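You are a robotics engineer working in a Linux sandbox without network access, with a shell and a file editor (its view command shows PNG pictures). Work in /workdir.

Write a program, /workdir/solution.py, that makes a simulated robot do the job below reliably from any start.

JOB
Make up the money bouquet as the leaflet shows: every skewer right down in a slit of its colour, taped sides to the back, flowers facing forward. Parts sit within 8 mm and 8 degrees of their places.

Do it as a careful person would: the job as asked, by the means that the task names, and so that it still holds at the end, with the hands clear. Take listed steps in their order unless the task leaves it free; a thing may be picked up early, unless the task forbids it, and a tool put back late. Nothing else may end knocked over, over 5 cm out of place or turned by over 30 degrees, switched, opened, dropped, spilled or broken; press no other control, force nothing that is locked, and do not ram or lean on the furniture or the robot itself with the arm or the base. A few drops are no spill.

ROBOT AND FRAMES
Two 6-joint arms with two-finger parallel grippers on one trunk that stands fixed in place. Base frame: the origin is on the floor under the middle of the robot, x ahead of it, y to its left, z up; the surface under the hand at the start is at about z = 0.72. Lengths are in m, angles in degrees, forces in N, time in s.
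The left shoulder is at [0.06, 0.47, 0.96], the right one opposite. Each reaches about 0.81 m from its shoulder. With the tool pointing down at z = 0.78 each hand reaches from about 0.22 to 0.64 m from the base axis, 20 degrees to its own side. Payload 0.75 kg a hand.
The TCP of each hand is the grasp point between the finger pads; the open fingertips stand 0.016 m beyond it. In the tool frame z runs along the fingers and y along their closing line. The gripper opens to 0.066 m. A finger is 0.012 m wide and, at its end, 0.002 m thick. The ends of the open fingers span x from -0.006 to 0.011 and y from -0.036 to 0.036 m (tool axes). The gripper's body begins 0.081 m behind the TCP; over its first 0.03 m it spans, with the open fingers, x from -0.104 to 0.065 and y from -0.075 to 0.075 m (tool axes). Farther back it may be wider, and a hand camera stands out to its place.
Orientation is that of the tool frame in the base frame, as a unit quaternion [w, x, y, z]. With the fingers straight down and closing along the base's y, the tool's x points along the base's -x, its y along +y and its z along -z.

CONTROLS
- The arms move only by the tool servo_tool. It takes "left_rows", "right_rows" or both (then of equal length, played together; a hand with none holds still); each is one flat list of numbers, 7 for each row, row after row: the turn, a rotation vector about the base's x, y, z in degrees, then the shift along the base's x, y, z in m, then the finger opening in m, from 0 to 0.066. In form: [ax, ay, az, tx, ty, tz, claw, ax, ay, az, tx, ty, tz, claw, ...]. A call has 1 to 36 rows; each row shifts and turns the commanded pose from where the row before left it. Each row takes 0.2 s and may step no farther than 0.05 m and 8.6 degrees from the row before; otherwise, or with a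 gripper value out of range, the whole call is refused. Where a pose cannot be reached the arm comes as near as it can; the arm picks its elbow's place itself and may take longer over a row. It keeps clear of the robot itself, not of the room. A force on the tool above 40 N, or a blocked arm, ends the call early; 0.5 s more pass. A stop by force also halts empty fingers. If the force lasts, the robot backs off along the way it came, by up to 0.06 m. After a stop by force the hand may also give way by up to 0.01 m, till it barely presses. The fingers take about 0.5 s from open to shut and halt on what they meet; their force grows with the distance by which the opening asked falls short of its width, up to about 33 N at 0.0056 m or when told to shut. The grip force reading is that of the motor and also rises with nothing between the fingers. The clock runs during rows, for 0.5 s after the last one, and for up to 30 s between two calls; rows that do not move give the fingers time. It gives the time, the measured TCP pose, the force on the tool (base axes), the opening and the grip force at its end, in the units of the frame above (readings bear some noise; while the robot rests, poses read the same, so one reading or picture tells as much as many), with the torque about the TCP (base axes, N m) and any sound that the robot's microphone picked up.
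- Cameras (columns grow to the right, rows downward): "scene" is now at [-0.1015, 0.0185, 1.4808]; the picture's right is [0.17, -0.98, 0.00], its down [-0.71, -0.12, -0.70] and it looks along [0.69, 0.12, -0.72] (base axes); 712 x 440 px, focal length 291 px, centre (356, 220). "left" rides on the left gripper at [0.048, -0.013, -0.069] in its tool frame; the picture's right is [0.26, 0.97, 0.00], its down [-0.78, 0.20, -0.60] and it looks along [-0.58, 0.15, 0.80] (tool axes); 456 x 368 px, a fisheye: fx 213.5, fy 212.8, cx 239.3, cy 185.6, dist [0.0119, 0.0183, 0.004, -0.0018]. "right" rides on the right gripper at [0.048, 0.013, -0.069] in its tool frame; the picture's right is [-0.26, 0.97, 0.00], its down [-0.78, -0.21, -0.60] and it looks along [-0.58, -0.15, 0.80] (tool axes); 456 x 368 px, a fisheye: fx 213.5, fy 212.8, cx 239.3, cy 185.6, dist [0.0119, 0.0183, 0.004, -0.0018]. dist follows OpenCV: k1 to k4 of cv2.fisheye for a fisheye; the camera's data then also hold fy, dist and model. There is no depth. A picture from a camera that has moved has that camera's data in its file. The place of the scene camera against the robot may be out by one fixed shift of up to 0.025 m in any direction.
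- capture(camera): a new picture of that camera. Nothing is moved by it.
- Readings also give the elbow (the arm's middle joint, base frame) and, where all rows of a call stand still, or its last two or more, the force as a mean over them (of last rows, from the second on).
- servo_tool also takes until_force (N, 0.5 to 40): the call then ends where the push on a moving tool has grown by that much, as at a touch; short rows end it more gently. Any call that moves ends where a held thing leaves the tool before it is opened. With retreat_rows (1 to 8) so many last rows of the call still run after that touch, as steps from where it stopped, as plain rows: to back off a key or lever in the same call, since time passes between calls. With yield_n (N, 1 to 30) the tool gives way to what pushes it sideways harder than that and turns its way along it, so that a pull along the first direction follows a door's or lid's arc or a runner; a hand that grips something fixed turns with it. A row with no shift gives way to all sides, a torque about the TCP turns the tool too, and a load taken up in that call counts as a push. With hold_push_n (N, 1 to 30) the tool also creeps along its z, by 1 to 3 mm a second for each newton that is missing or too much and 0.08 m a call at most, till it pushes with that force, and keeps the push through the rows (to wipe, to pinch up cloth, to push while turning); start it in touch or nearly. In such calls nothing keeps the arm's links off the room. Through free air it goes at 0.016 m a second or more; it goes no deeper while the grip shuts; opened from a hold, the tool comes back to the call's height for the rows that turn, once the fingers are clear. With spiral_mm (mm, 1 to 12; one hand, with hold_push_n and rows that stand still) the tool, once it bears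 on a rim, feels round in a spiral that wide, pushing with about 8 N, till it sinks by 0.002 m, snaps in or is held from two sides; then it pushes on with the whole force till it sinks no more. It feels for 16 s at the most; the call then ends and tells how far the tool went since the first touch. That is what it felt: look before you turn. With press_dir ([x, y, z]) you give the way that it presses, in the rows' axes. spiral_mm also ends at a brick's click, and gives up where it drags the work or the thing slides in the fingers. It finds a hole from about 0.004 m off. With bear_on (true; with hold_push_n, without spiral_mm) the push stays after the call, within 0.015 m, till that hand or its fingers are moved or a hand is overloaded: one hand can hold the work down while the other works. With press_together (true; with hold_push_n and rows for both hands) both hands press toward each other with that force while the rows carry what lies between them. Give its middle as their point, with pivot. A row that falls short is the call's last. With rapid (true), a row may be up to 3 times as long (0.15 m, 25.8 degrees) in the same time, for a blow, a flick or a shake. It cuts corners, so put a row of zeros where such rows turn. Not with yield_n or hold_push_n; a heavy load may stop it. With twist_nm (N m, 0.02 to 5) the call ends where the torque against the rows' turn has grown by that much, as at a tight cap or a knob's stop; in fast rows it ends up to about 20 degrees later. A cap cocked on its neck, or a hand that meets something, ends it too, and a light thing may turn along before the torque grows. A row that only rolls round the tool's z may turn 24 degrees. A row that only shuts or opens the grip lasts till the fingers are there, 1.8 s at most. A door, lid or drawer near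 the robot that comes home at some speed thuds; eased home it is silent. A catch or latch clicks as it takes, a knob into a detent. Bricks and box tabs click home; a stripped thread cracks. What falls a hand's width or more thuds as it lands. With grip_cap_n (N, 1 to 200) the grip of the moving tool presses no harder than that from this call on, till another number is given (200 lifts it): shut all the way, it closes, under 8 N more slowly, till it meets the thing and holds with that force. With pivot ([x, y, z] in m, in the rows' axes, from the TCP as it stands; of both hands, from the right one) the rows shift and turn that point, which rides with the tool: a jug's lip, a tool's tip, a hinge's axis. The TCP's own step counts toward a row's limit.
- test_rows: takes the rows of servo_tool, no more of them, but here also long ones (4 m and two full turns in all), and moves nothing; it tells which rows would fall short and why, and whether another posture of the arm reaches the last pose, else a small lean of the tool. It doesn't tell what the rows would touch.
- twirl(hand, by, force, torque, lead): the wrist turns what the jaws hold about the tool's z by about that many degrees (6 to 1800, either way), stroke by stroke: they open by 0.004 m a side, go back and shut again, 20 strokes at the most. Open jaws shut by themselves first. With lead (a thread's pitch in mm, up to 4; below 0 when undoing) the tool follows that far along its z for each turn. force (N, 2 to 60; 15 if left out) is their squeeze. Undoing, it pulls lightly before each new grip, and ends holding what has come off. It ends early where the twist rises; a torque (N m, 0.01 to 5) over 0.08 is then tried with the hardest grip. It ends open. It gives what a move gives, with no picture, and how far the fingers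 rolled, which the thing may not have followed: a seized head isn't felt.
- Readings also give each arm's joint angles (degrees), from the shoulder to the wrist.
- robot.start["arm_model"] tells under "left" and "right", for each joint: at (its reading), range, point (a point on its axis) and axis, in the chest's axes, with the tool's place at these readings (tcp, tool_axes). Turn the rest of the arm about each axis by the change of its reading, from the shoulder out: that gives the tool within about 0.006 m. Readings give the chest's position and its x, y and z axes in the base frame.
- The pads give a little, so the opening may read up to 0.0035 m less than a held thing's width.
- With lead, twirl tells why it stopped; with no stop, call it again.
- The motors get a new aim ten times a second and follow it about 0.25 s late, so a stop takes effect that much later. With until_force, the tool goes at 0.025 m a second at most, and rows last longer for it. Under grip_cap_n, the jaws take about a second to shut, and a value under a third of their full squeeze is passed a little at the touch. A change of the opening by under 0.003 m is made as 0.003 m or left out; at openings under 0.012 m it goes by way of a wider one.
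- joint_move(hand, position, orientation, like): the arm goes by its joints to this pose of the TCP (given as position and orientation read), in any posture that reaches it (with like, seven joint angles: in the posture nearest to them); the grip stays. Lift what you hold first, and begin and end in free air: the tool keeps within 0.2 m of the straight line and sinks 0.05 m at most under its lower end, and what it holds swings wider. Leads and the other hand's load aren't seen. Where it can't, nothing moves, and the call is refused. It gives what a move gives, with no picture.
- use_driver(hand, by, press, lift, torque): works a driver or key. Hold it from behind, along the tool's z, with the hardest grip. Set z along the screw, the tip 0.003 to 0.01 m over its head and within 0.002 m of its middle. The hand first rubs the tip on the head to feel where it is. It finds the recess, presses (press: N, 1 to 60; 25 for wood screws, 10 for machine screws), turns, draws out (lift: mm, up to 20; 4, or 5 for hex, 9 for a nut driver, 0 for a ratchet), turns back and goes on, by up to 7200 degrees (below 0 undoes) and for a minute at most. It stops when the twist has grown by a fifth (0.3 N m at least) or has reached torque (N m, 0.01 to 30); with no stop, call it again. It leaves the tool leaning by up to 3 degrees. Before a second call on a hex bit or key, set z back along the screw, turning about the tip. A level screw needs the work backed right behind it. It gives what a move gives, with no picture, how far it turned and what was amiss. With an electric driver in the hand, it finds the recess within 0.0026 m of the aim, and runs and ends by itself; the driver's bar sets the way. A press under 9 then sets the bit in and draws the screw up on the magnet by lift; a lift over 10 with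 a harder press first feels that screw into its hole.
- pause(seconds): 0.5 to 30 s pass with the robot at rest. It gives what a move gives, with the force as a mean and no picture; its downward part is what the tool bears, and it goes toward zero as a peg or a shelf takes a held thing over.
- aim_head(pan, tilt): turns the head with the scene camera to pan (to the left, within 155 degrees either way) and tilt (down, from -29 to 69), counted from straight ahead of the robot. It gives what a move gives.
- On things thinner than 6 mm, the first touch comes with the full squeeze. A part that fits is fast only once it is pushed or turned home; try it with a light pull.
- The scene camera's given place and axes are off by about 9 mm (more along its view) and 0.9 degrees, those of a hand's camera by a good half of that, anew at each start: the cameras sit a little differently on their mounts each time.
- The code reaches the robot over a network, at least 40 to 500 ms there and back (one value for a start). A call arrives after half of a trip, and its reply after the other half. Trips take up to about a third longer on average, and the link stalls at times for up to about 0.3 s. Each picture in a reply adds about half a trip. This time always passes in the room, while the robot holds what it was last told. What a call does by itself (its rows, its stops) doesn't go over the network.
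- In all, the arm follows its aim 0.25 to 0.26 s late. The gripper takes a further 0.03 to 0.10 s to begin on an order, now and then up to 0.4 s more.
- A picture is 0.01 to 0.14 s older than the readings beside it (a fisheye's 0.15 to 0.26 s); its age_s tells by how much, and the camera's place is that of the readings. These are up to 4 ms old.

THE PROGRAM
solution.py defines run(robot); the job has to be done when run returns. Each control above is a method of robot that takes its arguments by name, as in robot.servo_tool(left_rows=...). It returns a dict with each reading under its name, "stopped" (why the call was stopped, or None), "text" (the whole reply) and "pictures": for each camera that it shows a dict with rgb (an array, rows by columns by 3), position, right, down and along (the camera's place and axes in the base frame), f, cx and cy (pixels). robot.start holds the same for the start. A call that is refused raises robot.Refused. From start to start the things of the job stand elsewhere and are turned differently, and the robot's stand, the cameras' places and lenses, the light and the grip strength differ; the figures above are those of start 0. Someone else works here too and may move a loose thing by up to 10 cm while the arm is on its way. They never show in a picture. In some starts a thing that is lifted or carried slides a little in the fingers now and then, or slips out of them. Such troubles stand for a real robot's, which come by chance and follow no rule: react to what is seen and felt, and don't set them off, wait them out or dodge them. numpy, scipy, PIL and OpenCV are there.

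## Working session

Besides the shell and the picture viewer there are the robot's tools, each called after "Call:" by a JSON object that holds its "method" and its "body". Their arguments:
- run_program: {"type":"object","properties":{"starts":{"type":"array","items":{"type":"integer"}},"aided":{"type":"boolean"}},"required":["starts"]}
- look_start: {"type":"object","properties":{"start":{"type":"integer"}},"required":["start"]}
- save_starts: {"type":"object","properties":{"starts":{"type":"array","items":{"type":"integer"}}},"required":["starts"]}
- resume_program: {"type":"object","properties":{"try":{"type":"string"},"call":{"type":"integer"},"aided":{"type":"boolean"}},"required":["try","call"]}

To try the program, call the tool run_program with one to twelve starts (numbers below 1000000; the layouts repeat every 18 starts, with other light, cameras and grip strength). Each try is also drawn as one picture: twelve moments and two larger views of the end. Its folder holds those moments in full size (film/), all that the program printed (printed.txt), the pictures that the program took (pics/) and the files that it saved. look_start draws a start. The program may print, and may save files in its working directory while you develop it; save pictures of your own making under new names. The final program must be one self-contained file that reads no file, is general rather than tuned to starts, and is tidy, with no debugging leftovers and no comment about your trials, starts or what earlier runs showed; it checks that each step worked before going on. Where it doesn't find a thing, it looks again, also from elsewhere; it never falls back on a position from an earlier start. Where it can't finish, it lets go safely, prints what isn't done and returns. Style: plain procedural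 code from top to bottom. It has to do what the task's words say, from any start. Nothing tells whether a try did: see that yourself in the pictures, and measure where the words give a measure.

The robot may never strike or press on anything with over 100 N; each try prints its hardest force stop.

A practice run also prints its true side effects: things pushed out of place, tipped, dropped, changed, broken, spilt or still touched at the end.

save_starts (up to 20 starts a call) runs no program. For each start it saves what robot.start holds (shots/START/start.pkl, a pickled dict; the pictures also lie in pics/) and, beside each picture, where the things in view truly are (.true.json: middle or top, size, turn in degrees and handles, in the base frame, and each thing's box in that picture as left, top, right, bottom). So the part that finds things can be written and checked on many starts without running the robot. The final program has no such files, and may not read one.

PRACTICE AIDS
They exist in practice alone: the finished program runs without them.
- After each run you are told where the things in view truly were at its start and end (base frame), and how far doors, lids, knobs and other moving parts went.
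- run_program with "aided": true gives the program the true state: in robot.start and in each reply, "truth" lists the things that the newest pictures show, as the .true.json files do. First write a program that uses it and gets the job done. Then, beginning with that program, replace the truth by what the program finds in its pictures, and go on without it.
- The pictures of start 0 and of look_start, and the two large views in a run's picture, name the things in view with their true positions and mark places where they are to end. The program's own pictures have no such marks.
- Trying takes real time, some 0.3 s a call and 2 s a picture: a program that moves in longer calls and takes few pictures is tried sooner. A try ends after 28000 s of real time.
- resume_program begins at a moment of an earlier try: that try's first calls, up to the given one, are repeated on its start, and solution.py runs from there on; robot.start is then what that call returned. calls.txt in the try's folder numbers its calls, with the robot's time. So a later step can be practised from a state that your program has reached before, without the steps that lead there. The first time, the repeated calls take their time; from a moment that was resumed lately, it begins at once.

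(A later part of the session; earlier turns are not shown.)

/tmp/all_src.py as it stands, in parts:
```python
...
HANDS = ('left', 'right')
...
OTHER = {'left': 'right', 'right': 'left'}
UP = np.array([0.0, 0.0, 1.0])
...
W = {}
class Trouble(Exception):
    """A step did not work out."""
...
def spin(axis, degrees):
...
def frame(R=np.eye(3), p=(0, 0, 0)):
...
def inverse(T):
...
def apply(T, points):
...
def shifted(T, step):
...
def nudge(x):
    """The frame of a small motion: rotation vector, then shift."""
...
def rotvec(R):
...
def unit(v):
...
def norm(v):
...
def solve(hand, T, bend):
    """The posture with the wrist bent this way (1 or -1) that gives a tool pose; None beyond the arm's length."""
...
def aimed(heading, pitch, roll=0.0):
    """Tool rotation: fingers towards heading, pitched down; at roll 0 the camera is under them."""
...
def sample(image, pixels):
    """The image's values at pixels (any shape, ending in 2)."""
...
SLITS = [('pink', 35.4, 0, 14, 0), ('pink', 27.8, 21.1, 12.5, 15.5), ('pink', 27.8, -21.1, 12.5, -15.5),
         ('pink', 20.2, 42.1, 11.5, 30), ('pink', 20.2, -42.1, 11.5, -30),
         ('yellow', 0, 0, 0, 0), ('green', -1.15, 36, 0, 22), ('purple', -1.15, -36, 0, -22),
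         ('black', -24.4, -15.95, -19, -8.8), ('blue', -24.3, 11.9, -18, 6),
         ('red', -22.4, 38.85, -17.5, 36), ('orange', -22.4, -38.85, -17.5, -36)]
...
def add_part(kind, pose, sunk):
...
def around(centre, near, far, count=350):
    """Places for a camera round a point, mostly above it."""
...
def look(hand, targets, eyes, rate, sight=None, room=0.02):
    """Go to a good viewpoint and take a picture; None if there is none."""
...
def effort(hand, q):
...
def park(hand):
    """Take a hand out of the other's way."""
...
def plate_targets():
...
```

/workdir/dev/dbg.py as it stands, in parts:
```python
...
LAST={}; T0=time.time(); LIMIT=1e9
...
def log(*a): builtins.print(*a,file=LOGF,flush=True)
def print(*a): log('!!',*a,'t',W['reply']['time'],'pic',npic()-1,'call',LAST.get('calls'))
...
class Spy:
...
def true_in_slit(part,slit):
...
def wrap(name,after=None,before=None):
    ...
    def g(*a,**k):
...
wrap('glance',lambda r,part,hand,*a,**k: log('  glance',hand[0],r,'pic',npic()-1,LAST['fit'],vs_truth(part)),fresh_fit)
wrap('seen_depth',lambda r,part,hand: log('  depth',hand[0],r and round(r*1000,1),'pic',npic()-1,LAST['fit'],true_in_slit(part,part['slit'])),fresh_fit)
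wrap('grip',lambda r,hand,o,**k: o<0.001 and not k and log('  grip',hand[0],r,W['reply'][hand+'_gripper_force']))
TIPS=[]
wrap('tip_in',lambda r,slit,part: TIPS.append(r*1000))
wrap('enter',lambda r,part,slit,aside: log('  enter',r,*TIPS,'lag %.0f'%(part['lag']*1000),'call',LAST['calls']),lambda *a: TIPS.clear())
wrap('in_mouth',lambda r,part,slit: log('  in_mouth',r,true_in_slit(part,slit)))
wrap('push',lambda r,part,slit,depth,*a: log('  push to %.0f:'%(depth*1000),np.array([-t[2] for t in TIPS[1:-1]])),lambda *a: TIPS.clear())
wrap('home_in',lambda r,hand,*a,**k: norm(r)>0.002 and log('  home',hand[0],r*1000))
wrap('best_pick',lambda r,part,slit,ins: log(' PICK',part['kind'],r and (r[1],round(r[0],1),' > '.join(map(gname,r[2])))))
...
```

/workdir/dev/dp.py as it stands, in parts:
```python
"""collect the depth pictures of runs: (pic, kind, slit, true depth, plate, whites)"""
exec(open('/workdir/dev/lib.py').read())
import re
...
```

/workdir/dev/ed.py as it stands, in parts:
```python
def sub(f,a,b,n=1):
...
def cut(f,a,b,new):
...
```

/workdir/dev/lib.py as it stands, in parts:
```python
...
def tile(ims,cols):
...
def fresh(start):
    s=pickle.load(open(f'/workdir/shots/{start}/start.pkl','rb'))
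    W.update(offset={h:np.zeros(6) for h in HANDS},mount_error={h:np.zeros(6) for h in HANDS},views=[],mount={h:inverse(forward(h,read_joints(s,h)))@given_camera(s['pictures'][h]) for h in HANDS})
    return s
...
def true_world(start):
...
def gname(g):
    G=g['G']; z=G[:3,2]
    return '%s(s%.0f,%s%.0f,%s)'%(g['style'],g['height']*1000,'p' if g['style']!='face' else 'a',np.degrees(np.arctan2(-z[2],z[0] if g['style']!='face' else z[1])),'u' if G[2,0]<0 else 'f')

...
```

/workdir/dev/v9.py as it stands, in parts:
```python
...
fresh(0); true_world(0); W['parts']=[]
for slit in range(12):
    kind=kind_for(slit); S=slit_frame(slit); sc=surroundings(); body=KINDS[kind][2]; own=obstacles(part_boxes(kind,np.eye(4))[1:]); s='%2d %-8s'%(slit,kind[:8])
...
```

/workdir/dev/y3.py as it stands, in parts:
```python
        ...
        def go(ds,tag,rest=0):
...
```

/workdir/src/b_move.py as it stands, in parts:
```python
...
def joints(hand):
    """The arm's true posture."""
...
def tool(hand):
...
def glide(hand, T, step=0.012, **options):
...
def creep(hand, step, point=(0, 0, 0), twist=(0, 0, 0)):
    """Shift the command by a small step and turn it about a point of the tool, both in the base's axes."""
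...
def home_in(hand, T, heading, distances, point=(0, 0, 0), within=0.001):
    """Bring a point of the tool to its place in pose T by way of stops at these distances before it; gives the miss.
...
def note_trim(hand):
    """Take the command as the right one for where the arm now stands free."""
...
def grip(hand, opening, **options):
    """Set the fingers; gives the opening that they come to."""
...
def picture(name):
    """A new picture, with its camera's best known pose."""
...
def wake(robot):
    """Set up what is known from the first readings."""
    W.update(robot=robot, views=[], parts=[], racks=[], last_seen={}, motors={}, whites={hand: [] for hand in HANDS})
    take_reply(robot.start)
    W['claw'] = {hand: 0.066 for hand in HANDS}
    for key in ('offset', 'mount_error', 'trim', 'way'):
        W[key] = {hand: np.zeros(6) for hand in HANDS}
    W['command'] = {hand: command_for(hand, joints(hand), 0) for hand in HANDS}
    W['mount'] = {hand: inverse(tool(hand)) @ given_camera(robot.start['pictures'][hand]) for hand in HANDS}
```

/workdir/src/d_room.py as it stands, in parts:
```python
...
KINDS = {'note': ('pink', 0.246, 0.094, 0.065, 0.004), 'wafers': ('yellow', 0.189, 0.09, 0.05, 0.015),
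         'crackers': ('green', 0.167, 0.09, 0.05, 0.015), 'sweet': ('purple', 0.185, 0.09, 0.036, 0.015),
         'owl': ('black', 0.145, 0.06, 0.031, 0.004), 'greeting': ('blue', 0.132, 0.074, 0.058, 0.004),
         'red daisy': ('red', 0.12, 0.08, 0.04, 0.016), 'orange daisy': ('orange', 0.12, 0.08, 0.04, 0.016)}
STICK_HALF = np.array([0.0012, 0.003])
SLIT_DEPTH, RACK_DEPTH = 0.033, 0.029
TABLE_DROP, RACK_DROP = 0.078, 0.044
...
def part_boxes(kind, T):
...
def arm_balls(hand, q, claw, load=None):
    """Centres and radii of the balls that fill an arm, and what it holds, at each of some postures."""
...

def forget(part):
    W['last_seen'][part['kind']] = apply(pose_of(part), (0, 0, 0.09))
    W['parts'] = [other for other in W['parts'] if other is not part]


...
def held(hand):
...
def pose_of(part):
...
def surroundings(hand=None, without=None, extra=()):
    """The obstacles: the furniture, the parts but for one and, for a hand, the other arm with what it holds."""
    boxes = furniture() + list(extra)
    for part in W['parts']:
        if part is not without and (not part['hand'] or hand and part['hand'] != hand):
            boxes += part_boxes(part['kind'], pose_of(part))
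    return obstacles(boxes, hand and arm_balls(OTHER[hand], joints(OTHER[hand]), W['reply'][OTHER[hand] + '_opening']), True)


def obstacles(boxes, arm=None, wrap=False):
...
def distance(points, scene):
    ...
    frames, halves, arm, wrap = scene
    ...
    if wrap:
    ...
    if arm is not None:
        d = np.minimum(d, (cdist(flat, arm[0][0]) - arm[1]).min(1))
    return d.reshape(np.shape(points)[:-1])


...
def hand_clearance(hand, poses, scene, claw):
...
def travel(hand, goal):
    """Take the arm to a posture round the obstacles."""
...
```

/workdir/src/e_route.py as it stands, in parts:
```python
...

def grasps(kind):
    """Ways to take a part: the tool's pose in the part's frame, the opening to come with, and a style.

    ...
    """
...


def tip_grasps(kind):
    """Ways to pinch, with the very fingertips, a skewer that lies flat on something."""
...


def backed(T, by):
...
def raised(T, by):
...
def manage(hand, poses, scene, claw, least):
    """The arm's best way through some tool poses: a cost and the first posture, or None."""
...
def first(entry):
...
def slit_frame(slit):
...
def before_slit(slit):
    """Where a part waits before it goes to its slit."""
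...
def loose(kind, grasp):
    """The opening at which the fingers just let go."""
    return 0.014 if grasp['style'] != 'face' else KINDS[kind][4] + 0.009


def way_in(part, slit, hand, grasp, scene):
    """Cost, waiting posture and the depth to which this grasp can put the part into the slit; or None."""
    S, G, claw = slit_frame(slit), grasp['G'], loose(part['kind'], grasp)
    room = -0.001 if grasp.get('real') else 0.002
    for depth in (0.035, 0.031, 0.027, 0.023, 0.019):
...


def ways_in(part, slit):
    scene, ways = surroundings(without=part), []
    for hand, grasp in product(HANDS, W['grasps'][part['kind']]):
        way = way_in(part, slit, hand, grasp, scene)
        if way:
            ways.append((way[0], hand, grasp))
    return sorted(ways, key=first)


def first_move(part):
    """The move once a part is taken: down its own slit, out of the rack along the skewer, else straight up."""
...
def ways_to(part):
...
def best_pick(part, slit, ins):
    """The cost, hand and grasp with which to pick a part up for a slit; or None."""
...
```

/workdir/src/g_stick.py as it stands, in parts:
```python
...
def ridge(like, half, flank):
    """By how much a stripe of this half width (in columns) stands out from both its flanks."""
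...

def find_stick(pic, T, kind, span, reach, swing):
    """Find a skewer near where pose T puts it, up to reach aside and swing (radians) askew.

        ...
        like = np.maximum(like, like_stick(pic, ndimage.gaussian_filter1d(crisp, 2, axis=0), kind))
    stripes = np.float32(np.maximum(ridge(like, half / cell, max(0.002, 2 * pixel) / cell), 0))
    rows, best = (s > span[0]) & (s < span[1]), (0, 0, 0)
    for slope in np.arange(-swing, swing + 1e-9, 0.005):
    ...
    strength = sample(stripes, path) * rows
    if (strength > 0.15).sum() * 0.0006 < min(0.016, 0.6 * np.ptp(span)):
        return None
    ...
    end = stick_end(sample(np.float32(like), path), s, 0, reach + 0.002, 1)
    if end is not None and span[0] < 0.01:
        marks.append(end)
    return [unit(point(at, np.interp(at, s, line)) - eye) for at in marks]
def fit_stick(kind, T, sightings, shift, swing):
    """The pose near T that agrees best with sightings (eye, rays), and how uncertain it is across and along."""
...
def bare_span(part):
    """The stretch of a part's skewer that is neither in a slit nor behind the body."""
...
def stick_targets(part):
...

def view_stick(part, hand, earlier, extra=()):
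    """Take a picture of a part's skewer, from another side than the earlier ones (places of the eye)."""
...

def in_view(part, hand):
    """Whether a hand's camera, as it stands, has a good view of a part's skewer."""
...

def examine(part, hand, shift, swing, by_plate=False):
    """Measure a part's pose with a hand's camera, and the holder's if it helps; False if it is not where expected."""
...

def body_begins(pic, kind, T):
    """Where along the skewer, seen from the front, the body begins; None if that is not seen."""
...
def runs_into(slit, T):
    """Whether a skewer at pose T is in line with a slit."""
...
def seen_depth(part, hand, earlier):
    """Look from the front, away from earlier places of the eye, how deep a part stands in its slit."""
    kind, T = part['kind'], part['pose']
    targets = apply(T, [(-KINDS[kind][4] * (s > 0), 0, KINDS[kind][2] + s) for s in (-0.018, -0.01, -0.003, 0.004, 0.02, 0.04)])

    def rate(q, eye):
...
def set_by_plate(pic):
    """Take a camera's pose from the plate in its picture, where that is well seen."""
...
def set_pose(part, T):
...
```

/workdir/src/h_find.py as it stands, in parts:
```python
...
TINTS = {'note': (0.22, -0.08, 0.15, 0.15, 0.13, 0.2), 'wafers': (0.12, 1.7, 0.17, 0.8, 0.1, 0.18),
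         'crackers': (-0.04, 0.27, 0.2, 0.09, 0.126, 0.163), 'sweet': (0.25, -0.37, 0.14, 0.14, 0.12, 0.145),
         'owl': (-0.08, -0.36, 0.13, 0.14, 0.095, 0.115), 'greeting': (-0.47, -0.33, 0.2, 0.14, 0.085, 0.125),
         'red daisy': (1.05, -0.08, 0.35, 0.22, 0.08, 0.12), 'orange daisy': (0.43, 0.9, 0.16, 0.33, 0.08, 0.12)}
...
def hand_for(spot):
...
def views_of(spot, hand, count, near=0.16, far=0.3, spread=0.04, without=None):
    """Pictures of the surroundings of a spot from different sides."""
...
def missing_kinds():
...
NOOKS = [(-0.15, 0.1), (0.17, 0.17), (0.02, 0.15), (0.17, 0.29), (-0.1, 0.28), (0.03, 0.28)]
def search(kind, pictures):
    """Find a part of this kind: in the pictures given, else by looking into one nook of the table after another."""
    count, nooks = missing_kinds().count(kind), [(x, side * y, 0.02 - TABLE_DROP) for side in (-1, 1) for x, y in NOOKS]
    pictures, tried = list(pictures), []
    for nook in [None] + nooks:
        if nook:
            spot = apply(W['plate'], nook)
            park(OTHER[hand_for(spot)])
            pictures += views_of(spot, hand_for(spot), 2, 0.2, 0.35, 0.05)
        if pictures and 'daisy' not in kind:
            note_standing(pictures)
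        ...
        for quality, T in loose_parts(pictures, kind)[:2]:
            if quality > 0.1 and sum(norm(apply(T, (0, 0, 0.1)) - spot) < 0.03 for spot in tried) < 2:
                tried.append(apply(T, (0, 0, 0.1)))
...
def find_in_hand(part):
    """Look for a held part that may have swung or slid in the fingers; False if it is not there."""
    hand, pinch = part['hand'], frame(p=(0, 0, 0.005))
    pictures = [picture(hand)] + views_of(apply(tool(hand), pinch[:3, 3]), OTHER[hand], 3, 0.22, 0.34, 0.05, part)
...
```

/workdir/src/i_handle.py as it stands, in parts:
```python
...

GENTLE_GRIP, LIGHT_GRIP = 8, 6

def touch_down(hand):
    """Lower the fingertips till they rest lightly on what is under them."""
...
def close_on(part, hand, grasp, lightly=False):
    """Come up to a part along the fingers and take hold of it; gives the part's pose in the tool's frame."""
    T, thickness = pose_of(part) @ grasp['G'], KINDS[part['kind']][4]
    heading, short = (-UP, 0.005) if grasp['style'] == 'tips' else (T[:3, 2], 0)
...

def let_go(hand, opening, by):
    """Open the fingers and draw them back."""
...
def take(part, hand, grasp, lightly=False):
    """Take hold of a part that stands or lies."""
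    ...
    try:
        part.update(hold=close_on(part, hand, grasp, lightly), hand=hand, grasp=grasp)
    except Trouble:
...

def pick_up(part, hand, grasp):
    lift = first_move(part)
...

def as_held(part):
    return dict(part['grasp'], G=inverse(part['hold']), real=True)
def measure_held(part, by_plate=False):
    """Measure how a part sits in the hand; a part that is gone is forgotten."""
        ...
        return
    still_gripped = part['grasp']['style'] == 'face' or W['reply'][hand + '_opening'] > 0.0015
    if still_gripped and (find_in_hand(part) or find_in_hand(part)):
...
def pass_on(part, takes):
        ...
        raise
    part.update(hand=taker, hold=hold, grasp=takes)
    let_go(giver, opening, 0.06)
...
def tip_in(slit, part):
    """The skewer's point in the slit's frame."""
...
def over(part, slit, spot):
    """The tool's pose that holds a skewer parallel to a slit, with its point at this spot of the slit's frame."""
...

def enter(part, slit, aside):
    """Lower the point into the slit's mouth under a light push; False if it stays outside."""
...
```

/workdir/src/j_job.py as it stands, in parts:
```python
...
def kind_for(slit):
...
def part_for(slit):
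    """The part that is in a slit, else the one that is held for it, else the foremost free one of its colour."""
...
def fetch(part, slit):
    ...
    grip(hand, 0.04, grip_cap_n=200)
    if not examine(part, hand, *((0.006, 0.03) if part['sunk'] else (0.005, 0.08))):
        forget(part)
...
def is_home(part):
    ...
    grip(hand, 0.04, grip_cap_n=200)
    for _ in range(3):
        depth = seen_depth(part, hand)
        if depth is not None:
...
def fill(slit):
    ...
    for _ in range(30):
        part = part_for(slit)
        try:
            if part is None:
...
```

View /workdir/pics/z.png

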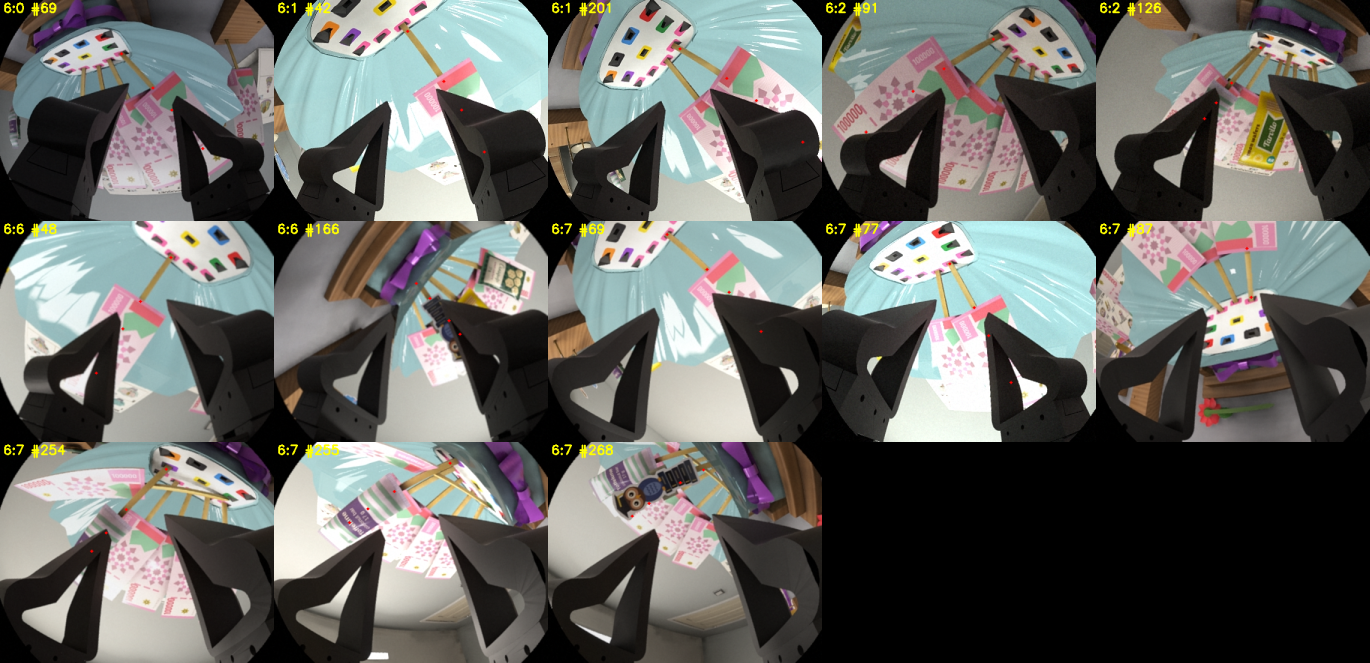

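```bash
cd /workdir && cat > /tmp/e3.py <<'E'
exec(open('/workdir/dev/ed.py').read())
# ---- g_stick
sub('g_stick.py','''    targets = apply(T, [(-KINDS[kind][4] * (s > 0), 0, KINDS[kind][2] + s) for s in (-0.018, -0.01, -0.003, 0.004, 0.02, 0.04)])
''','''    body, tinted = KINDS[kind][2], TINTS[kind][4]
    targets = apply(T, [(-KINDS[kind][4] * (s > body), 0, s)
                        for s in (body - 0.018, body - 0.01, body - 0.003, body + 0.004, tinted + 0.01, tinted + 0.03)])
''')
sub('g_stick.py','''def find_stick(''','''def other_sticks(T):
    """Points along the bare skewers of all parts but the one at pose T."""
    lines = [apply(pose_of(part), np.arange(part['sunk'], KINDS[part['kind']][2], 0.001)[:, None] * UP)
             for part in W['parts'] if norm(pose_of(part)[:3, 3] - T[:3, 3]) > 0.014]
    return np.vstack(lines + [(0, 0, -10)])


def find_stick(''')
sub('g_stick.py','''    stripes = np.float32(np.maximum(ridge(like, half / cell, max(0.002, 2 * pixel) / cell), 0))
''','''    # Where other skewers stand behind it, neither its line nor its point can be told.
    normal, others = np.cross(across, T[:3, 2]), other_sticks(T) - eye
    depth = (others @ normal) / ((T[:3, 3] - eye) @ normal)
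    others = (others / np.maximum(depth, 0.01)[:, None] + eye - T[:3, 3]) @ np.c_[T[:3, 2], across]
    apart = cKDTree(others).query(np.stack(np.meshgrid(s, u, indexing='ij'), -1), distance_upper_bound=0.012)[0]
    apart = np.float32(np.minimum(apart, 0.012))
    stripes = np.float32(np.maximum(ridge(like, half / cell, max(0.002, 2 * pixel) / cell), 0) * (apart > 0.002))
''')
sub('g_stick.py','''< min(0.016, 0.6 * np.ptp(span)):''','''< min(0.008 + reach, 0.016, 0.5 * np.ptp(span)):''')
sub('g_stick.py','''    if end is not None and span[0] < 0.01:
''','''    if end is not None and span[0] < 0.01 and sample(apart, path)[abs(s - end - 0.001) < 0.004].min() > 2 * half:
''')
cut('g_stick.py','def view_stick(','def in_view(','''def view_stick(part, hand, earlier, by_plate):
    """Take a picture of a part's skewer, from another side than the earlier ones (places of the eye)."""
    T, targets = pose_of(part), stick_targets(part)
    centre, others = targets[1], other_sticks(T)[::5]
    sides = [unit(np.cross(T[:3, 2], eye - centre)) for eye in earlier]

    def rate(q, eye):
        way = unit(eye - centre)
        side, backdrop = np.cross(T[:3, 2], way), norm(np.cross(others - centre, way)).min()
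        return (0.8 * effort(hand, q) + 6 * norm(eye - centre) + 3 * max(0.7 - side @ side, 0) + max(0.6 - 60 * backdrop, 0)
                + 2.5 * max([(unit(side) @ other) ** 2 for other in sides], default=0) + 4 * by_plate * max(0.45 - way[2], 0))

    sight = surroundings(hand, without=part, extra=part_boxes(part['kind'], T)[1:])
    targets = np.vstack([targets, targets[:2]] + [plate_targets()[1::2]] * by_plate)
    return look(hand, targets, around(centre, 0.11, 0.26), rate, sight)


''')
cut('g_stick.py','def examine(','def body_begins(','''def examine(part, hand, shift, swing, by_plate=False, fine=0.001):
    """Measure a part's pose with a hand's camera, and the holder's if it helps; False if it is not where expected."""
    guess, eyes, sightings, hits, missed = pose_of(part), [], [], 0, 0
    at_rest = [h for h in (part['hand'], hand) if h and (h != hand or in_view(part, hand))]
    for name in at_rest + [None] * 4:
        pic = picture(name) if name else view_stick(part, hand, eyes, by_plate)
        if pic is None:
            break
        if by_plate:
            set_by_plate(pic)
        ways = find_stick(pic, guess, part['kind'], bare_span(part), 3 * shift, 3 * swing)
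        if ways or pic['name'] == hand:
            eyes.append(pic['camera'][:3, 3])
        if pic['name'] == hand:
            hits, missed = hits + bool(ways), missed + (not ways)
        if ways:
            sightings.append((pic['camera'][:3, 3], ways))
            T, across, along = fit_stick(part['kind'], guess, sightings, shift, swing)
            if hits and across < fine and (along < 0.0021 or part['sunk']):
                missed = 0
                break
        if missed > 2:
            break
    if hits and hits >= missed:
        set_pose(part, T)
    return bool(hits and hits >= missed)


def glance(part, hand):
    """Correct a part's pose by one picture from where a hand stands; False if the skewer is not where expected."""
    pic, T = picture(hand), pose_of(part)
    ways = find_stick(pic, T, part['kind'], bare_span(part), 0.006, 0.06)
    if ways:
        set_pose(part, fit_stick(part['kind'], T, [(pic['camera'][:3, 3], ways)], 0.0015, 0.025)[0])
    return bool(ways)


''')
# ---- d_room: the other arm's next posture
sub('d_room.py','''    """The obstacles: the furniture, the parts but for one and, for a hand, the other arm with what it holds."""''',
'''    """The obstacles: the furniture, the parts but for one and, for a hand, the other arm with what it holds.

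    Unless a part is left out, the other arm also keeps the place where it is about to go.
    """''')
sub('d_room.py','''    return obstacles(boxes, hand and arm_balls(OTHER[hand], joints(OTHER[hand]), W['reply'][OTHER[hand] + '_opening']), True)
''','''    if not hand:
        return obstacles(boxes, None, True)
    other = OTHER[hand]
    postures = [joints(other)] + W['bound_for'][other] * (without is None)
    centres, radii = arm_balls(other, postures, W['reply'][other + '_opening'])
    return obstacles(boxes, (centres.reshape(-1, 3), np.tile(radii, len(postures))), True)
''')
sub('d_room.py',"(cdist(flat, arm[0][0]) - arm[1])","(cdist(flat, arm[0]) - arm[1])")
sub('b_move.py','''    W.update(robot=robot, views=[], parts=[], racks=[], last_seen={}, motors={}, whites={hand: [] for hand in HANDS})
''','''    W.update(robot=robot, views=[], parts=[], racks=[], last_seen={}, motors={})
    W.update(whites={hand: [] for hand in HANDS}, bound_for={hand: [] for hand in HANDS})
''')
# ---- e_route
cut('e_route.py','def grasps(','def tip_grasps(','''def stick_grasps(kind):
    """Ways to pinch a skewer's edges. Each has the tool's pose in the part's frame and the opening to come with."""
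    found, own_body = [], obstacles(part_boxes(kind, np.eye(4))[1:])
    for count, height in enumerate(np.arange(KINDS[kind][2] - 0.012, 0.015, -0.0025)):
        for heading, pitch, roll in product((0, 180), range(-60, 61, 5), (0, 180)):
            front = heading == roll == 0 and 15 <= pitch <= 50 and height > 0.04 and (count < 10 or count % 2)
            G = frame(aimed(heading, pitch, roll), (0, 0, height)) @ frame(p=(0, 0, -0.008))
            if (front or pitch % 20 == count % 4 == 0) and hand_clearance('left', [G], own_body, 0.006) > 0.002:
                found.append({'G': G, 'claw': 0.022, 'style': 'front' if front else 'edge', 'height': height})
    return found


def face_grasps(kind):
    """Ways to pinch a body's faces."""
    _, length, body, width, thickness = KINDS[kind]
    found, rim = [], 0.033 if kind in PACKETS else 0.02
    for height in np.linspace(length - rim, body + rim, int((length - body - 2 * rim + 0.04) / 0.045) + 1):
        for angle, roll in product(range(-30, 211, 15), (0, 180)):
            R = aimed(90, angle, roll)
            if abs(R[2, 2]) < 0.75 or height > length - 0.04:
                spot = STICK_HALF[0] - thickness / 2, -R[1, 2] * max(width / 2 - rim, 0), height
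                found.append({'G': frame(R, spot) @ frame(p=(0, 0, -0.005)), 'claw': thickness + 0.022, 'style': 'face',
                              'height': height})
    return found


def rim_grasps():
    """Ways to take a daisy across its head, from its face or from its back."""
    found = []
    for heading, askew, pitch, roll in product((0, 180), range(-45, 46, 15), range(-48, 49, 16), (0, 180)):
        G = frame(spin(0, askew) @ aimed(heading, pitch, roll), (-0.003 if heading else -0.012, 0, 0.1))
        found.append({'G': G @ frame(p=(-0.0035, 0, -0.0095)), 'claw': 0.058, 'style': 'rim', 'height': 0.1})
    return found


def grasps(kind):
    return stick_grasps(kind) + face_grasps(kind) + (rim_grasps() if 'daisy' in kind else [])


''')
sub('e_route.py','''    return 0.014 if grasp['style'] != 'face' else KINDS[kind][4] + 0.009
''','''    return {'face': KINDS[kind][4] + 0.009, 'rim': 0.048}.get(grasp['style'], 0.014)


# A skewer that is held near its point finds its slit far more surely than one held by the body.
STYLE_COST = {'front': 0, 'edge': 0.6, 'tips': 3, 'face': 3, 'rim': 3.5}
''')
cut('e_route.py',"    room = -0.001 if grasp.get('real')","def ways_in(",'''    room = 0.001 if grasp.get('real') else 0.004
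    for depth in (0.035, 0.031, 0.027, 0.023, 0.02, 0.017)[:6 if grasp.get('real') else 5]:
        low = raised(S, -depth) @ G
        if hand_clearance(hand, [low, backed(low, 0.012), backed(low, 0.025)], scene, claw) > room:
            way = manage(hand, [before_slit(slit) @ G, S @ G, low, backed(low, 0.05)], scene, claw, room - 0.002)
            return way and (way[0] + 35 * (0.035 - depth) + 5 * grasp['height'] + STYLE_COST[grasp['style']], way[1], depth)
    return None


''')
sub('e_route.py','''def ways_in(part, slit):
    scene, ways = surroundings(without=part), []
    for hand, grasp in product(HANDS, W['grasps'][part['kind']]):
        way = way_in(part, slit, hand, grasp, scene)
        if way:
            ways.append((way[0], hand, grasp))
    return sorted(ways, key=first)
''','''def ways_in(part, slit):
    """Cost, hand and grasp of the ways to put a part into a slit, best first."""
    if W.get('ways_in', [None])[0] != slit:
        scene = surroundings(without=part)
        ways = [(way_in(part, slit, hand, grasp, scene), hand, grasp) for hand, grasp in product(HANDS, W['grasps'][part['kind']])]
        W['ways_in'] = slit, sorted([(way[0], hand, grasp) for way, hand, grasp in ways if way], key=first)
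    return W['ways_in'][1]
''')
sub('d_room.py',"STICK_HALF = np","PACKETS = ('wafers', 'crackers', 'sweet')\nSTICK_HALF = np")
sub('h_find.py',"hand, pinch = part['hand'], frame(p=(0, 0, 0.005))","hand, pinch = part['hand'], frame(p=(0, 0, 0.007))")
# ---- i_handle
sub('i_handle.py',"GENTLE_GRIP, LIGHT_GRIP = 8, 6","GENTLE_GRIP, LIGHT_GRIP = 15, 6")
cut('i_handle.py',"    T, thickness = pose_of(part) @","def let_go(",'''    T, style = pose_of(part) @ grasp['G'], grasp['style']
    heading, short = (-UP, 0.005) if style == 'tips' else (T[:3, 2], 0)
    if (not glide(hand, shifted(T, -0.028 * heading))
            or norm(home_in(hand, shifted(T, -short * heading), heading, (0.022, 0.014, 0.006))) > 0.004):
        raise Trouble('the hand met something')
    if short:
        touch_down(hand)
    before, soft = pose_of(part), by_body(grasp) and KINDS[part['kind']][4] > 0.01
    grip(hand, 0.0, grip_cap_n=LIGHT_GRIP if lightly else GENTLE_GRIP if soft else 200)
    if grip(hand, 0.0) < {'face': 0.003 if soft else -1, 'rim': 0.025}.get(style, 0.0015):
        raise Trouble('the fingers closed on nothing')
    # The pads square the part up and centre it between them.
    hold = inverse(tool(hand)) @ before
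    squared = nudge([*np.cross(hold[:3, :3] @ grasp['G'][:3, 1], (0, 1, 0)), 0, 0, 0])[:3, :3] @ hold[:3, :3]
    spot = apply(grasp['G'], (0, 0, 0.007))
    return frame(squared, apply(hold, spot) * (1, 0, 1) - squared @ spot)


def by_body(grasp):
    return grasp['style'] in ('face', 'rim')


''')
cut('i_handle.py',"def pick_up(","def as_held(",'''# Tilts and twists, in degrees, that free a jammed skewer.
SHAKES = [(0, 0, 0), (0, 1.5, 3), (0, -1.5, -3), (2, 0, 0), (-2, 0, 0), (0, 3, -3), (0, -3, 3)]


def slide(part, mouth, goal):
    """Move a held part along a slit till its point is at height goal over the mouth, or it jams; gives the height."""
    hand, shakes = part['hand'], list(SHAKES)
    height = apply(inverse(mouth), pose_of(part)[:3, 3])[2]
    sign = np.sign(goal - height)
    while shakes and (goal - height) * sign > 0.0015:
        aim = mouth @ nudge([*np.radians(shakes[0]), 0, 0, 0]) @ frame(p=(0, 0, height + np.clip(goal - height, -0.009, 0.013)))
        glide(hand, aim @ inverse(part['hold']), 0.005, learn=0)
        before, height = height, apply(inverse(mouth), pose_of(part)[:3, 3])[2]
        if (height - before) * sign < 0.002:
            shakes = shakes[1:] if abs(goal - height) > 0.0065 else []
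    return height


def pick_up(part, hand, grasp):
    take(part, hand, grasp)
    mouth, depth = raised(pose_of(part), part['sunk']), part['sunk']
    if not depth:
        glide(hand, shifted(tool(hand), first_move(part)), 0.006, learn=0)
    elif slide(part, mouth, 0.018) < 0.005:
        slide(part, mouth, -depth)
        glide(hand, tool(hand), learn=0)
        part['hand'] = None
        let_go(hand, grasp['claw'], 0.04)
        raise Trouble('the skewer sticks in the rack')
    part['sunk'] = 0


''')
cut('i_handle.py',"def enter(",None,'''def line_up(part, slit, aim):
    """Bring the point close over a slit's mouth and measure it there against the marks; False if it is not seen."""
    hand = part['hand']
    glide(hand, over(part, slit, (*aim, 0.02)))
    home_in(hand, over(part, slit, (*aim, 0.009)), -slit_frame(slit)[:3, 2], (0.005,), part['hold'][:3, 3], 0.0015)
    return examine(part, OTHER[hand], 0.002, 0.025, by_plate=True, fine=0.0007)


def peck(part, slit, aim):
    """Lower the point into the mouth under a light push, each time that it is well centred; False if it stays outside."""
    hand, S, lag = part['hand'], slit_frame(slit), 0
    tip = tip_in(slit, part)
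    for count in range(16):
        miss = aim - tip[:2]
        if lag or tip[2] < 0.005 and (abs(miss) < np.array([0.0007, 0.0009]) * (1 + 0.1 * count)).all():
            step = np.r_[0.5 * miss * (tip[2] > 0), -0.003]
        else:
            step = np.r_[0.7 * miss, np.clip(0.0035 - tip[2], -0.003, 0.002 * (tip[2] < 0.002))]
        if not lag:
            note_trim(hand)
        creep(hand, S[:3, :3] @ step, part['hold'][:3, 3], rotvec(S[:3, :3] @ pose_of(part)[:3, :3].T) * 0.7 * (count == 0))
        before, tip = tip, tip_in(slit, part)
        if lag or step[2] == -0.003 and tip[2] < 0.002:
            lag = max(lag + tip[2] - before[2] + 0.003, 1e-6)
        if tip[2] < -0.006 or lag > 0.0055:
            break
    return tip[2] < -0.0045


def gone_in(part, slit):
    """Push a skewer on that seems to have found its slit; whether it is really in."""
    hold = part['hold']
    depth = -slide(part, slit_frame(slit), -0.017)
    if depth < 0.012:
        return False
    part.update(sunk=depth, slit=slit)
    if by_body(part['grasp']):
        # A body may have turned in the fingers instead.
        glide(part['hand'], tool(part['hand']), learn=0)
        seen = examine(part, OTHER[part['hand']], 0.003, 0.04, by_plate=True, fine=0.0015) and runs_into(slit, pose_of(part))
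        part['hold'] = hold
        return seen
    return True


def push(part, depth):
    """Push a held part down its slit, as far as depth or till it stops; then ease off and let go."""
    hand, S = part['hand'], slit_frame(part['slit'])
    if by_body(part['grasp']):
        grip(hand, 0.0, grip_cap_n=LIGHT_GRIP)
    depth = min(-slide(part, S, -depth - 0.003 * (depth > SLIT_DEPTH)), SLIT_DEPTH)
    glide(hand, tool(hand), learn=0)
    part.update(pose=raised(S, -depth), hand=None, sunk=depth)
    let_go(hand, loose(part['kind'], part['grasp']), 0.05)


ASIDE = np.array([(0, 0), (0, 0), (0, 0), (1.5, 0), (-1.5, 0), (0, 2), (0, -2), (0, 0)]) / 1000


def put_in(part, slit):
    """Put a held part into a slit, with the other hand's camera looking on."""
    hand, S = part['hand'], slit_frame(slit)
    way = way_in(part, slit, hand, as_held(part), surroundings(without=part))
    park(OTHER[hand])
    travel(hand, way[1])
    grip(OTHER[hand], 0.04, grip_cap_n=200)
    W['bound_for'][hand] = [solve(hand, over(part, slit, (0, 0, -way[2])), np.sign(way[1][4]))]
    measure_held(part, by_plate=True)
    for aside in ASIDE:
        way = way_in(part, slit, hand, as_held(part), surroundings(without=part))
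        if not way:
            raise Trouble('the slit is out of reach')
        # A leaning slit's mouth is wider on the side that it leans to.
        aim = np.sin(np.radians(SLITS[slit][3:])) * (0.0025, 0.005) + aside
        seen = line_up(part, slit, aim)
        if seen and peck(part, slit, aim) and gone_in(part, slit):
            push(part, way[2])
            return
        doubtful = part['sunk'] or not seen
        if slide(part, S, 0.025 if doubtful else 0.016) < 0.005:
            part.update(sunk=-tip_in(slit, part)[2], slit=slit)
            push(part, way[2])
            return
        part.update(sunk=0, slit=None)
        if doubtful:
            measure_held(part, by_plate=True)
    raise Trouble('the skewer does not find its slit')


def press_home(part):
    """Take a part that is not right down lightly, and push it on."""
    ways = [way for way in ways_to(part) if way[2]['style'] != 'rim']
    if not ways:
        raise Trouble('it cannot be reached to press it home')
    _, hand, grasp = min(ways, key=lambda way: way[0] + 7 * way[2]['height'])
    park(OTHER[hand])
    take(part, hand, grasp, lightly=True)
    push(part, SLIT_DEPTH + 0.002)
''')
sub('i_handle.py',"part.update(hold=close_on(part, hand, grasp, lightly), hand=hand, grasp=grasp)","part.update(hold=close_on(part, hand, grasp, lightly), hand=hand, last_hand=hand, grasp=grasp)")
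sub('i_handle.py',"part.update(hand=taker, hold=hold, grasp=takes)","part.update(hand=taker, last_hand=taker, hold=hold, grasp=takes)")
sub('i_handle.py',"still_gripped = part['grasp']['style'] == 'face' or","still_gripped = by_body(part['grasp']) or")
# ---- j_job
cut('j_job.py',"    for _ in range(3):\n        depth = seen_depth","    forget(part)\n    raise Trouble('it is not seen in its slit')",'''    eyes = []
    for _ in range(5):
        depth = seen_depth(part, hand, eyes)
        if depth is not None:
            part['sunk'] = depth
            return depth > SLIT_DEPTH - 0.003
''')
sub('j_job.py','''        part = part_for(slit)
        try:''','''        part, W['bound_for'] = part_for(slit), {hand: [] for hand in HANDS}
        try:''')
sub('j_job.py','''    if not examine(part, hand, *((0.006, 0.03) if part['sunk'] else (0.005, 0.08))):''','''    if not examine(part, hand, *((0.006, 0.03) if part['sunk'] else (0.005, 0.08))):''')
sub('h_find.py','''    count, nooks = missing_kinds().count(kind), [(x, side * y, 0.02 - TABLE_DROP) for side in (-1, 1) for x, y in NOOKS]
    pictures, tried = list(pictures), []
    for nook in [None] + nooks:
        if nook:
            spot = apply(W['plate'], nook)
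            park(OTHER[hand_for(spot)])
            pictures += views_of(spot, hand_for(spot), 2, 0.2, 0.35, 0.05)
''','''    nooks = [apply(W['plate'], (x, side * y, 0.02 - TABLE_DROP)) for side in (-1, 1) for x, y in NOOKS]
    if kind in W['last_seen']:
        last = np.r_[W['last_seen'][kind][:2], W['plate'][2, 3] - 0.02]
        nooks = [last, last] + sorted(nooks, key=lambda spot: norm(spot - last))
    count, pictures, tried = missing_kinds().count(kind), list(pictures), []
    for spot in [None] + nooks:
        if spot is not None:
            park(OTHER[hand_for(spot)])
            pictures += views_of(spot, hand_for(spot), 2, 0.2, 0.35, 0.05)
''')
sub('h_find.py',"sum(norm(apply(T, (0, 0, 0.1)) - spot) < 0.03 for spot in tried)","sum(norm(apply(T, (0, 0, 0.1)) - place) < 0.03 for place in tried)")
# ---- dbg
D='/workdir/dev/dbg.py'
sub(D,"wrap('seen_depth',lambda r,part,hand:","wrap('seen_depth',lambda r,part,hand,eyes:")
cut(D,"wrap('enter'","wrap('home_in'",'''wrap('peck',lambda r,part,slit,aim: log('  enter',r,*[t-np.r_[aim,0]*1000 for t in TIPS],'call',LAST['calls']),lambda *a: TIPS.clear())
wrap('gone_in',lambda r,part,slit: log('  in_mouth',r,'call',LAST['calls'],true_in_slit(part,slit) if by_body(part['grasp']) and part['sunk'] else ''))
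GL=[]
wrap('glide',lambda r,hand,*a,**k: held(hand) and GL.append(pose_of(held(hand))[:3,3]))
wrap('slide',lambda r,part,mouth,goal: log('  slide to %.0f:'%(goal*1000),*['%.0f'%(apply(inverse(mouth),p)[2]*1000) for p in GL],'aside',apply(inverse(mouth),pose_of(part)[:3,3])[:2]*1000),lambda *a: GL.clear())
wrap('step_aside',None,lambda hand: log('  step_aside',hand[0],'call',LAST['calls']))
''')
sub(D,"""    return '%s(s%.0f,%s%.0f,%s)'%(""","""    if g['style']=='rim': return 'rim(%s,k%.0f,p%.0f,%s)'%('face' if z[0]>0 else 'back',np.degrees(np.arctan(G[2,1]/G[1,1])),np.degrees(np.arcsin(np.clip(np.hypot(z[1],z[2]),0,1))*-np.sign(z[2])),'u' if G[2,0]<0 else 'f')
    return '%s(s%.0f,%s%.0f,%s)'%(""")
sub('/workdir/dev/lib.py',"""    return '%s(s%.0f,%s%.0f,%s)'%(""","""    if g['style']=='rim': return 'rim(%s,k%.0f,p%.0f,%s)'%('face' if z[0]>0 else 'back',np.degrees(np.arctan(G[2,1]/G[1,1])),np.degrees(np.arcsin(np.clip(np.hypot(z[1],z[2]),0,1))*-np.sign(z[2])),'u' if G[2,0]<0 else 'f')
    return '%s(s%.0f,%s%.0f,%s)'%(""")
sub('/workdir/dev/lib.py',"views=[],mount=","views=[],last_seen={},bound_for={h:[] for h in HANDS},mount=")
E
python3 /tmp/e3.py && cat > dev/w1.py <<'E'
"""w1.py starts: the plan for every slit in the true world"""
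exec(open('/workdir/dev/lib.py').read())
fresh(0); W['grasps']={k:grasps(k) for k in KINDS}; print({k:len(v) for k,v in W['grasps'].items()})
slits=eval(os.environ.get('SL','range(12)'))
for st in map(int,sys.argv[1:]):
    true_world(st); W.pop('ways_in',None); out=[]; t0=time.time()
    for slit in range(12):
        p=part_for(slit); ghost=p is None
        if ghost: p=dict(kind=kind_for(slit),hand=None,slit=None,tried=[],sunk=0,pose=frame(p=(0,0,5))); W['parts'].append(p)
        if slit in slits:
            ins=ways_in(p,slit); r=None if ghost else best_pick(p,slit,ins)
            if r:
                h=r[1] if len(r[2])%2 else OTHER[r[1]]; w=way_in(p,slit,h,r[2][-1],surroundings(without=p))
                out.append('%d:%s %s d%.0f'%(slit,r[1][0].upper(),'>'.join(gname(g) if g is r[2][-1] or slit>9 else g['style'] for g in r[2]).replace('front','F').replace('face','f').replace('edge','e'),w[2]*1000))
            else: out.append('%d:%s ins%d'%(slit,'ghost' if ghost else 'NONE',len(ins)))
        p['pose']=raised(slit_frame(slit),-SLIT_DEPTH); p['slit']=slit; p['sunk']=SLIT_DEPTH
    print('==',st,'%.0fs'%(time.time()-t0),' | '.join(out),flush=True)
E
export OPENBLAS_NUM_THREADS=1; python3 dev/w1.py 0 1 2 > /tmp/o1 & python3 dev/w1.py 3 6 7 > /tmp/o2; wait; cat /tmp/o1 /tmp/o2
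```

```text
{'note': 323, 'wafers': 232, 'crackers': 235, 'sweet': 232, 'owl': 153, 'greeting': 217, 'red daisy': 370, 'orange daisy': 370}
== 0 44s 0:L F(s77,p35,u) d35 | 1:L F(s54,p30,u) d31 | 2:L f>F(s49,p25,u) d27 | 3:L F(s49,p35,u) d20 | 4:L f>F(s49,p35,u) d20 | 5:R f>F(s70,p15,u) d35 | 6:R f>F(s68,p20,u) d23 | 7:R f>e>F(s68,p20,u) d23 | 8:R f(s125,a90,f) d35 | 9:R F(s57,p35,u) d23 | 10:R e(s48,p-140,f)>f(s100,a120,f) d35 | 11:R e(s18,p140,u)>rim(f,k-45,p48,f) d35
== 1 42s 0:L f>F(s72,p20,u) d35 | 1:L f>F(s54,p25,u) d31 | 2:L f>F(s49,p25,u) d27 | 3:L F(s49,p40,u) d23 | 4:L f>f(s226,a60,u) d35 | 5:R f>e>F(s68,p20,u) d35 | 6:R f>F(s63,p25,u) d23 | 7:R f>e>F(s68,p20,u) d23 | 8:R f(s125,a90,f) d35 | 9:R F(s57,p35,u) d23 | 10:R e(s58,p160,u)>f(s100,a120,f) d35 | 11:L e(s58,p160,u)>f(s100,a60,f) d35
== 2 42s 0:R f>F(s72,p20,u) d35 | 1:L F(s54,p35,u) d31 | 2:L F(s49,p35,u) d27 | 3:L F(s49,p35,u) d20 | 4:L f>F(s49,p35,u) d20 | 5:R f>F(s70,p15,u) d35 | 6:R f>F(s68,p20,u) d23 | 7:R f>F(s68,p20,u) d23 | 8:R f(s125,a90,u) d35 | 9:R F(s57,p35,u) d23 | 10:R e(s28,p-180,f)>f(s100,a120,f) d35 | 11:L e(s68,p-180,u)>f(s100,a60,f) d35
{'note': 323, 'wafers': 232, 'crackers': 235, 'sweet': 232, 'owl': 153, 'greeting': 217, 'red daisy': 370, 'orange daisy': 370}
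== 3 48s 0:L f>F(s72,p20,u) d35 | 1:L f>F(s49,p30,u) d27 | 2:L f>F(s49,p25,u) d27 | 3:L F(s49,p40,u) d23 | 4:L f>f(s226,a60,u) d35 | 5:R f>e>F(s68,p20,u) d35 | 6:R f>F(s63,p25,u) d23 | 7:R f>e>F(s68,p20,u) d23 | 8:R f(s125,a90,f) d35 | 9:R F(s57,p35,u) d23 | 10:R e(s18,p-140,f)>f(s100,a120,f) d35 | 11:L e(s58,p160,u)>f(s100,a60,f) d35Traceback (most recent call last):
  File "/workdir/dev/w1.py", line 6, in <module>
    true_world(st); W.pop('ways_in',None); out=[]; t0=time.time()
    ~~~~~~~~~~^^^^
  File "<string>", line 68, in true_world
StopIteration
```

```bash
cd /workdir && ls shots | tr '\n' ' '; ls shots/6 shots/6/pics; head -c 600 truths.txt; cat > /tmp/c.py <<'E'
exec(open('/workdir/dev/lib.py').read())
fresh(0); true_world(1); W['parts']=[]
for slit in range(5):
    kind='note'; S=slit_frame(slit); sc=surroundings(); own=obstacles(part_boxes(kind,np.eye(4))[1:])
    if slit in (2,4):
      for deep in (0.008,0.01):
        print('slit',slit,'deep',deep,' (own/d35/d27/d20)')
        for h in (0.05,0.055,0.06,0.065,0.07,0.075):
            s='s%.0f'%(h*1000)
            for pitch in (20,25,30,35,40,45):
                G=frame(aimed(0,pitch,0),(0,0,h))@frame(p=(0,0,-deep))
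                s+='  p%d %2.0f/'%(pitch,1000*hand_clearance('left',[G],own,0.006))+'/'.join('%2.0f'%(1000*hand_clearance('right',[raised(S,-d)@G,backed(raised(S,-d)@G,0.012),backed(raised(S,-d)@G,0.025)],sc,0.014)) for d in (0.035,0.027,0.02))
            print(s)
    add_part(kind,raised(S,-SLIT_DEPTH),0)
E
python3 /tmp/c.py
```

```text
0 1 10 11 12 13 14 15 16 17 2 3 4 5 6 7 8 9 shots/6:
pics
start.pkl

shots/6/pics:
000_left.json
000_left.png
000_left.true.json
000_right.json
000_right.png
000_right.true.json
000_scene.json
000_scene.png
000_scene.true.json
--- 0
   banknote on a skewer [0.342, 0.255, 0.849] [0.065, 0.004, 0.246] -90.0 1 [0.726, 0.972]
   banknote on a skewer [0.402, 0.3, 0.849] [0.065, 0.004, 0.246] -90.0 1 [0.726, 0.972]
   banknote on a skewer [0.462, 0.255, 0.849] [0.065, 0.004, 0.246] -90.0 1 [0.726, 0.972]
   banknote on a skewer [0.522, 0.3, 0.849] [0.065, 0.004, 0.246] -90.0 1 [0.726, 0.972]
   banknote on a skewer [0.582, 0.255, 0.849] [0.065, 0.004, 0.246] -90.0 1 [0.726, 0.972]
   yellow wafers on a skewer [0.577, -0.205, 0.82] [0.05, 0.015, 0.189] -90.0 1 [0.726, 0.915]
   green crackers on a skewer [0.538, -0.28, 0.8slit 2 deep 0.008  (own/d35/d27/d20)
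s50  p20 25/-1/ 3/ 8  p25 22/-1/ 7/13  p30 19/-1/ 7/13  p35 15/-1/ 7/13  p40  7/-0/ 7/14  p45 -7/-0/ 7/13
s55  p20 22/ 1/ 6/11  p25 19/ 4/12/14  p30 16/ 4/12/14  p35 13/ 4/12/14  p40  7/ 4/12/12  p45 -7/ 4/12/11
s60  p20 18/ 4/10/15  p25 16/ 9/14/14  p30 13/ 9/14/13  p35 11/ 9/14/12  p40  7/ 9/13/10  p45 -7/ 9/12/ 9
s65  p20 14/ 8/14/12  p25 13/13/15/11  p30 11/13/14/10  p35  8/13/13/10  p40  6/14/11/ 9  p45 -7/13/ 9/ 8
s70  p20 11/11/13/ 8  p25  9/14/12/ 8  p30  7/14/12/ 8  p35  6/14/11/ 7  p40  4/12/10/ 6  p45 -7/11/ 8/ 6
s75  p20  7/15/10/ 4  p25  6/14/ 9/ 4  p30  4/13/ 9/ 4  p35  3/12/ 8/ 4  p40  1/10/ 7/ 4  p45 -7/ 9/ 6/ 4
slit 2 deep 0.01  (own/d35/d27/d20)
s50  p20 26/ 1/ 4/ 9  p25 23/ 1/ 8/14  p30 20/ 1/ 8/14  p35 16/ 1/ 8/14  p40  8/ 1/ 9/14  p45 -6/ 1/ 9/14
s55  p20 23/ 3/ 8/13  p25 20/ 5/13/15  p30 17/ 5/13/15  p35 14/ 6/13/15  p40  8/ 6/13/13  p45 -6/ 6/14/11
s60  p20 19/ 6/11/16  p25 17/10/14/15  p30 14/10/15/14  p35 11/10/15/13  p40  8/11/14/11  p45 -6/11/12/10
s65  p20 15/ 9/15/12  p25 13/14/16/12  p30 11/14/15/11  p35 10/14/14/10  p40  7/14/12/ 9  p45 -6/14/10/ 8
s70  p20 12/13/14/ 8  p25 10/15/13/ 8  p30  8/15/12/ 8  p35  6/15/11/ 8  p40  4/13/10/ 7  p45 -6/11/ 9/ 6
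s75  p20  9/16/10/ 5  p25  7/15/10/ 5  p30  6/14/10/ 5  p35  4/13/ 9/ 4  p40  2/11/ 8/ 4  p45 -6/10/ 7/ 4
slit 4 deep 0.008  (own/d35/d27/d20)
s50  p20 25/-12/-7/-3  p25 22/-8/-4/ 0  p30 19/-6/-1/ 3  p35 15/-3/ 2/ 6  p40  7/-2/ 4/ 7  p45 -7/-2/ 4/ 7
s55  p20 22/-8/-4/-0  p25 19/-6/-1/ 3  p30 16/-3/ 2/ 6  p35 13/ 0/ 5/ 9  p40  7/ 1/ 6/ 9  p45 -7/ 1/ 6/ 8
s60  p20 18/-6/-1/ 3  p25 16/-3/ 2/ 6  p30 13/ 0/ 5/ 9  p35 11/ 3/ 7/ 8  p40  7/ 4/ 8/ 8  p45 -7/ 4/ 8/ 7
s65  p20 14/-3/ 1/ 6  p25 13/ 0/ 5/ 7  p30 11/ 3/ 7/ 7  p35  8/ 6/10/ 6  p40  6/ 7/ 9/ 5  p45 -7/ 7/ 7/ 5
s70  p20 11/-0/ 4/ 3  p25  9/ 3/ 7/ 3  p30  7/ 6/ 8/ 3  p35  6/ 9/ 7/ 3  p40  4/ 9/ 6/ 3  p45 -7/ 8/ 5/ 3
s75  p20  7/ 3/ 4/ 1  p25  6/ 6/ 4/ 1  p30  4/ 9/ 4/ 1  p35  3/ 8/ 4/ 1  p40  1/ 8/ 4/ 1  p45 -7/ 7/ 4/ 1
slit 4 deep 0.01  (own/d35/d27/d20)
s50  p20 26/-11/-7/-3  p25 23/-8/-4/ 0  p30 20/-5/-1/ 3  p35 16/-2/ 2/ 6  p40  8/-2/ 4/ 8  p45 -6/-1/ 4/ 8
s55  p20 23/-9/-4/ 0  p25 20/-5/-1/ 3  p30 17/-2/ 2/ 6  p35 14/ 1/ 5/ 9  p40  8/ 3/ 7/10  p45 -6/ 3/ 7/ 9
s60  p20 19/-5/-1/ 3  p25 17/-3/ 2/ 6  p30 14/ 1/ 5/ 9  p35 11/ 4/ 8/ 9  p40  8/ 5/ 9/ 8  p45 -6/ 5/ 9/ 7
s65  p20 15/-3/ 2/ 6  p25 13/ 0/ 5/ 7  p30 11/ 3/ 8/ 7  p35 10/ 6/10/ 7  p40  7/ 8/ 9/ 6  p45 -6/ 8/ 8/ 6
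s70  p20 12/ 0/ 5/ 4  p25 10/ 3/ 8/ 4  p30  8/ 6/ 8/ 4  p35  6/ 9/ 8/ 3  p40  4/10/ 7/ 3  p45 -6/ 9/ 6/ 3
s75  p20  9/ 3/ 5/ 0  p25  7/ 6/ 5/ 1  p30  6/ 9/ 5/ 1  p35  4/ 9/ 4/ 1  p40  2/ 8/ 4/ 2  p45 -6/ 7/ 4/ 2
```

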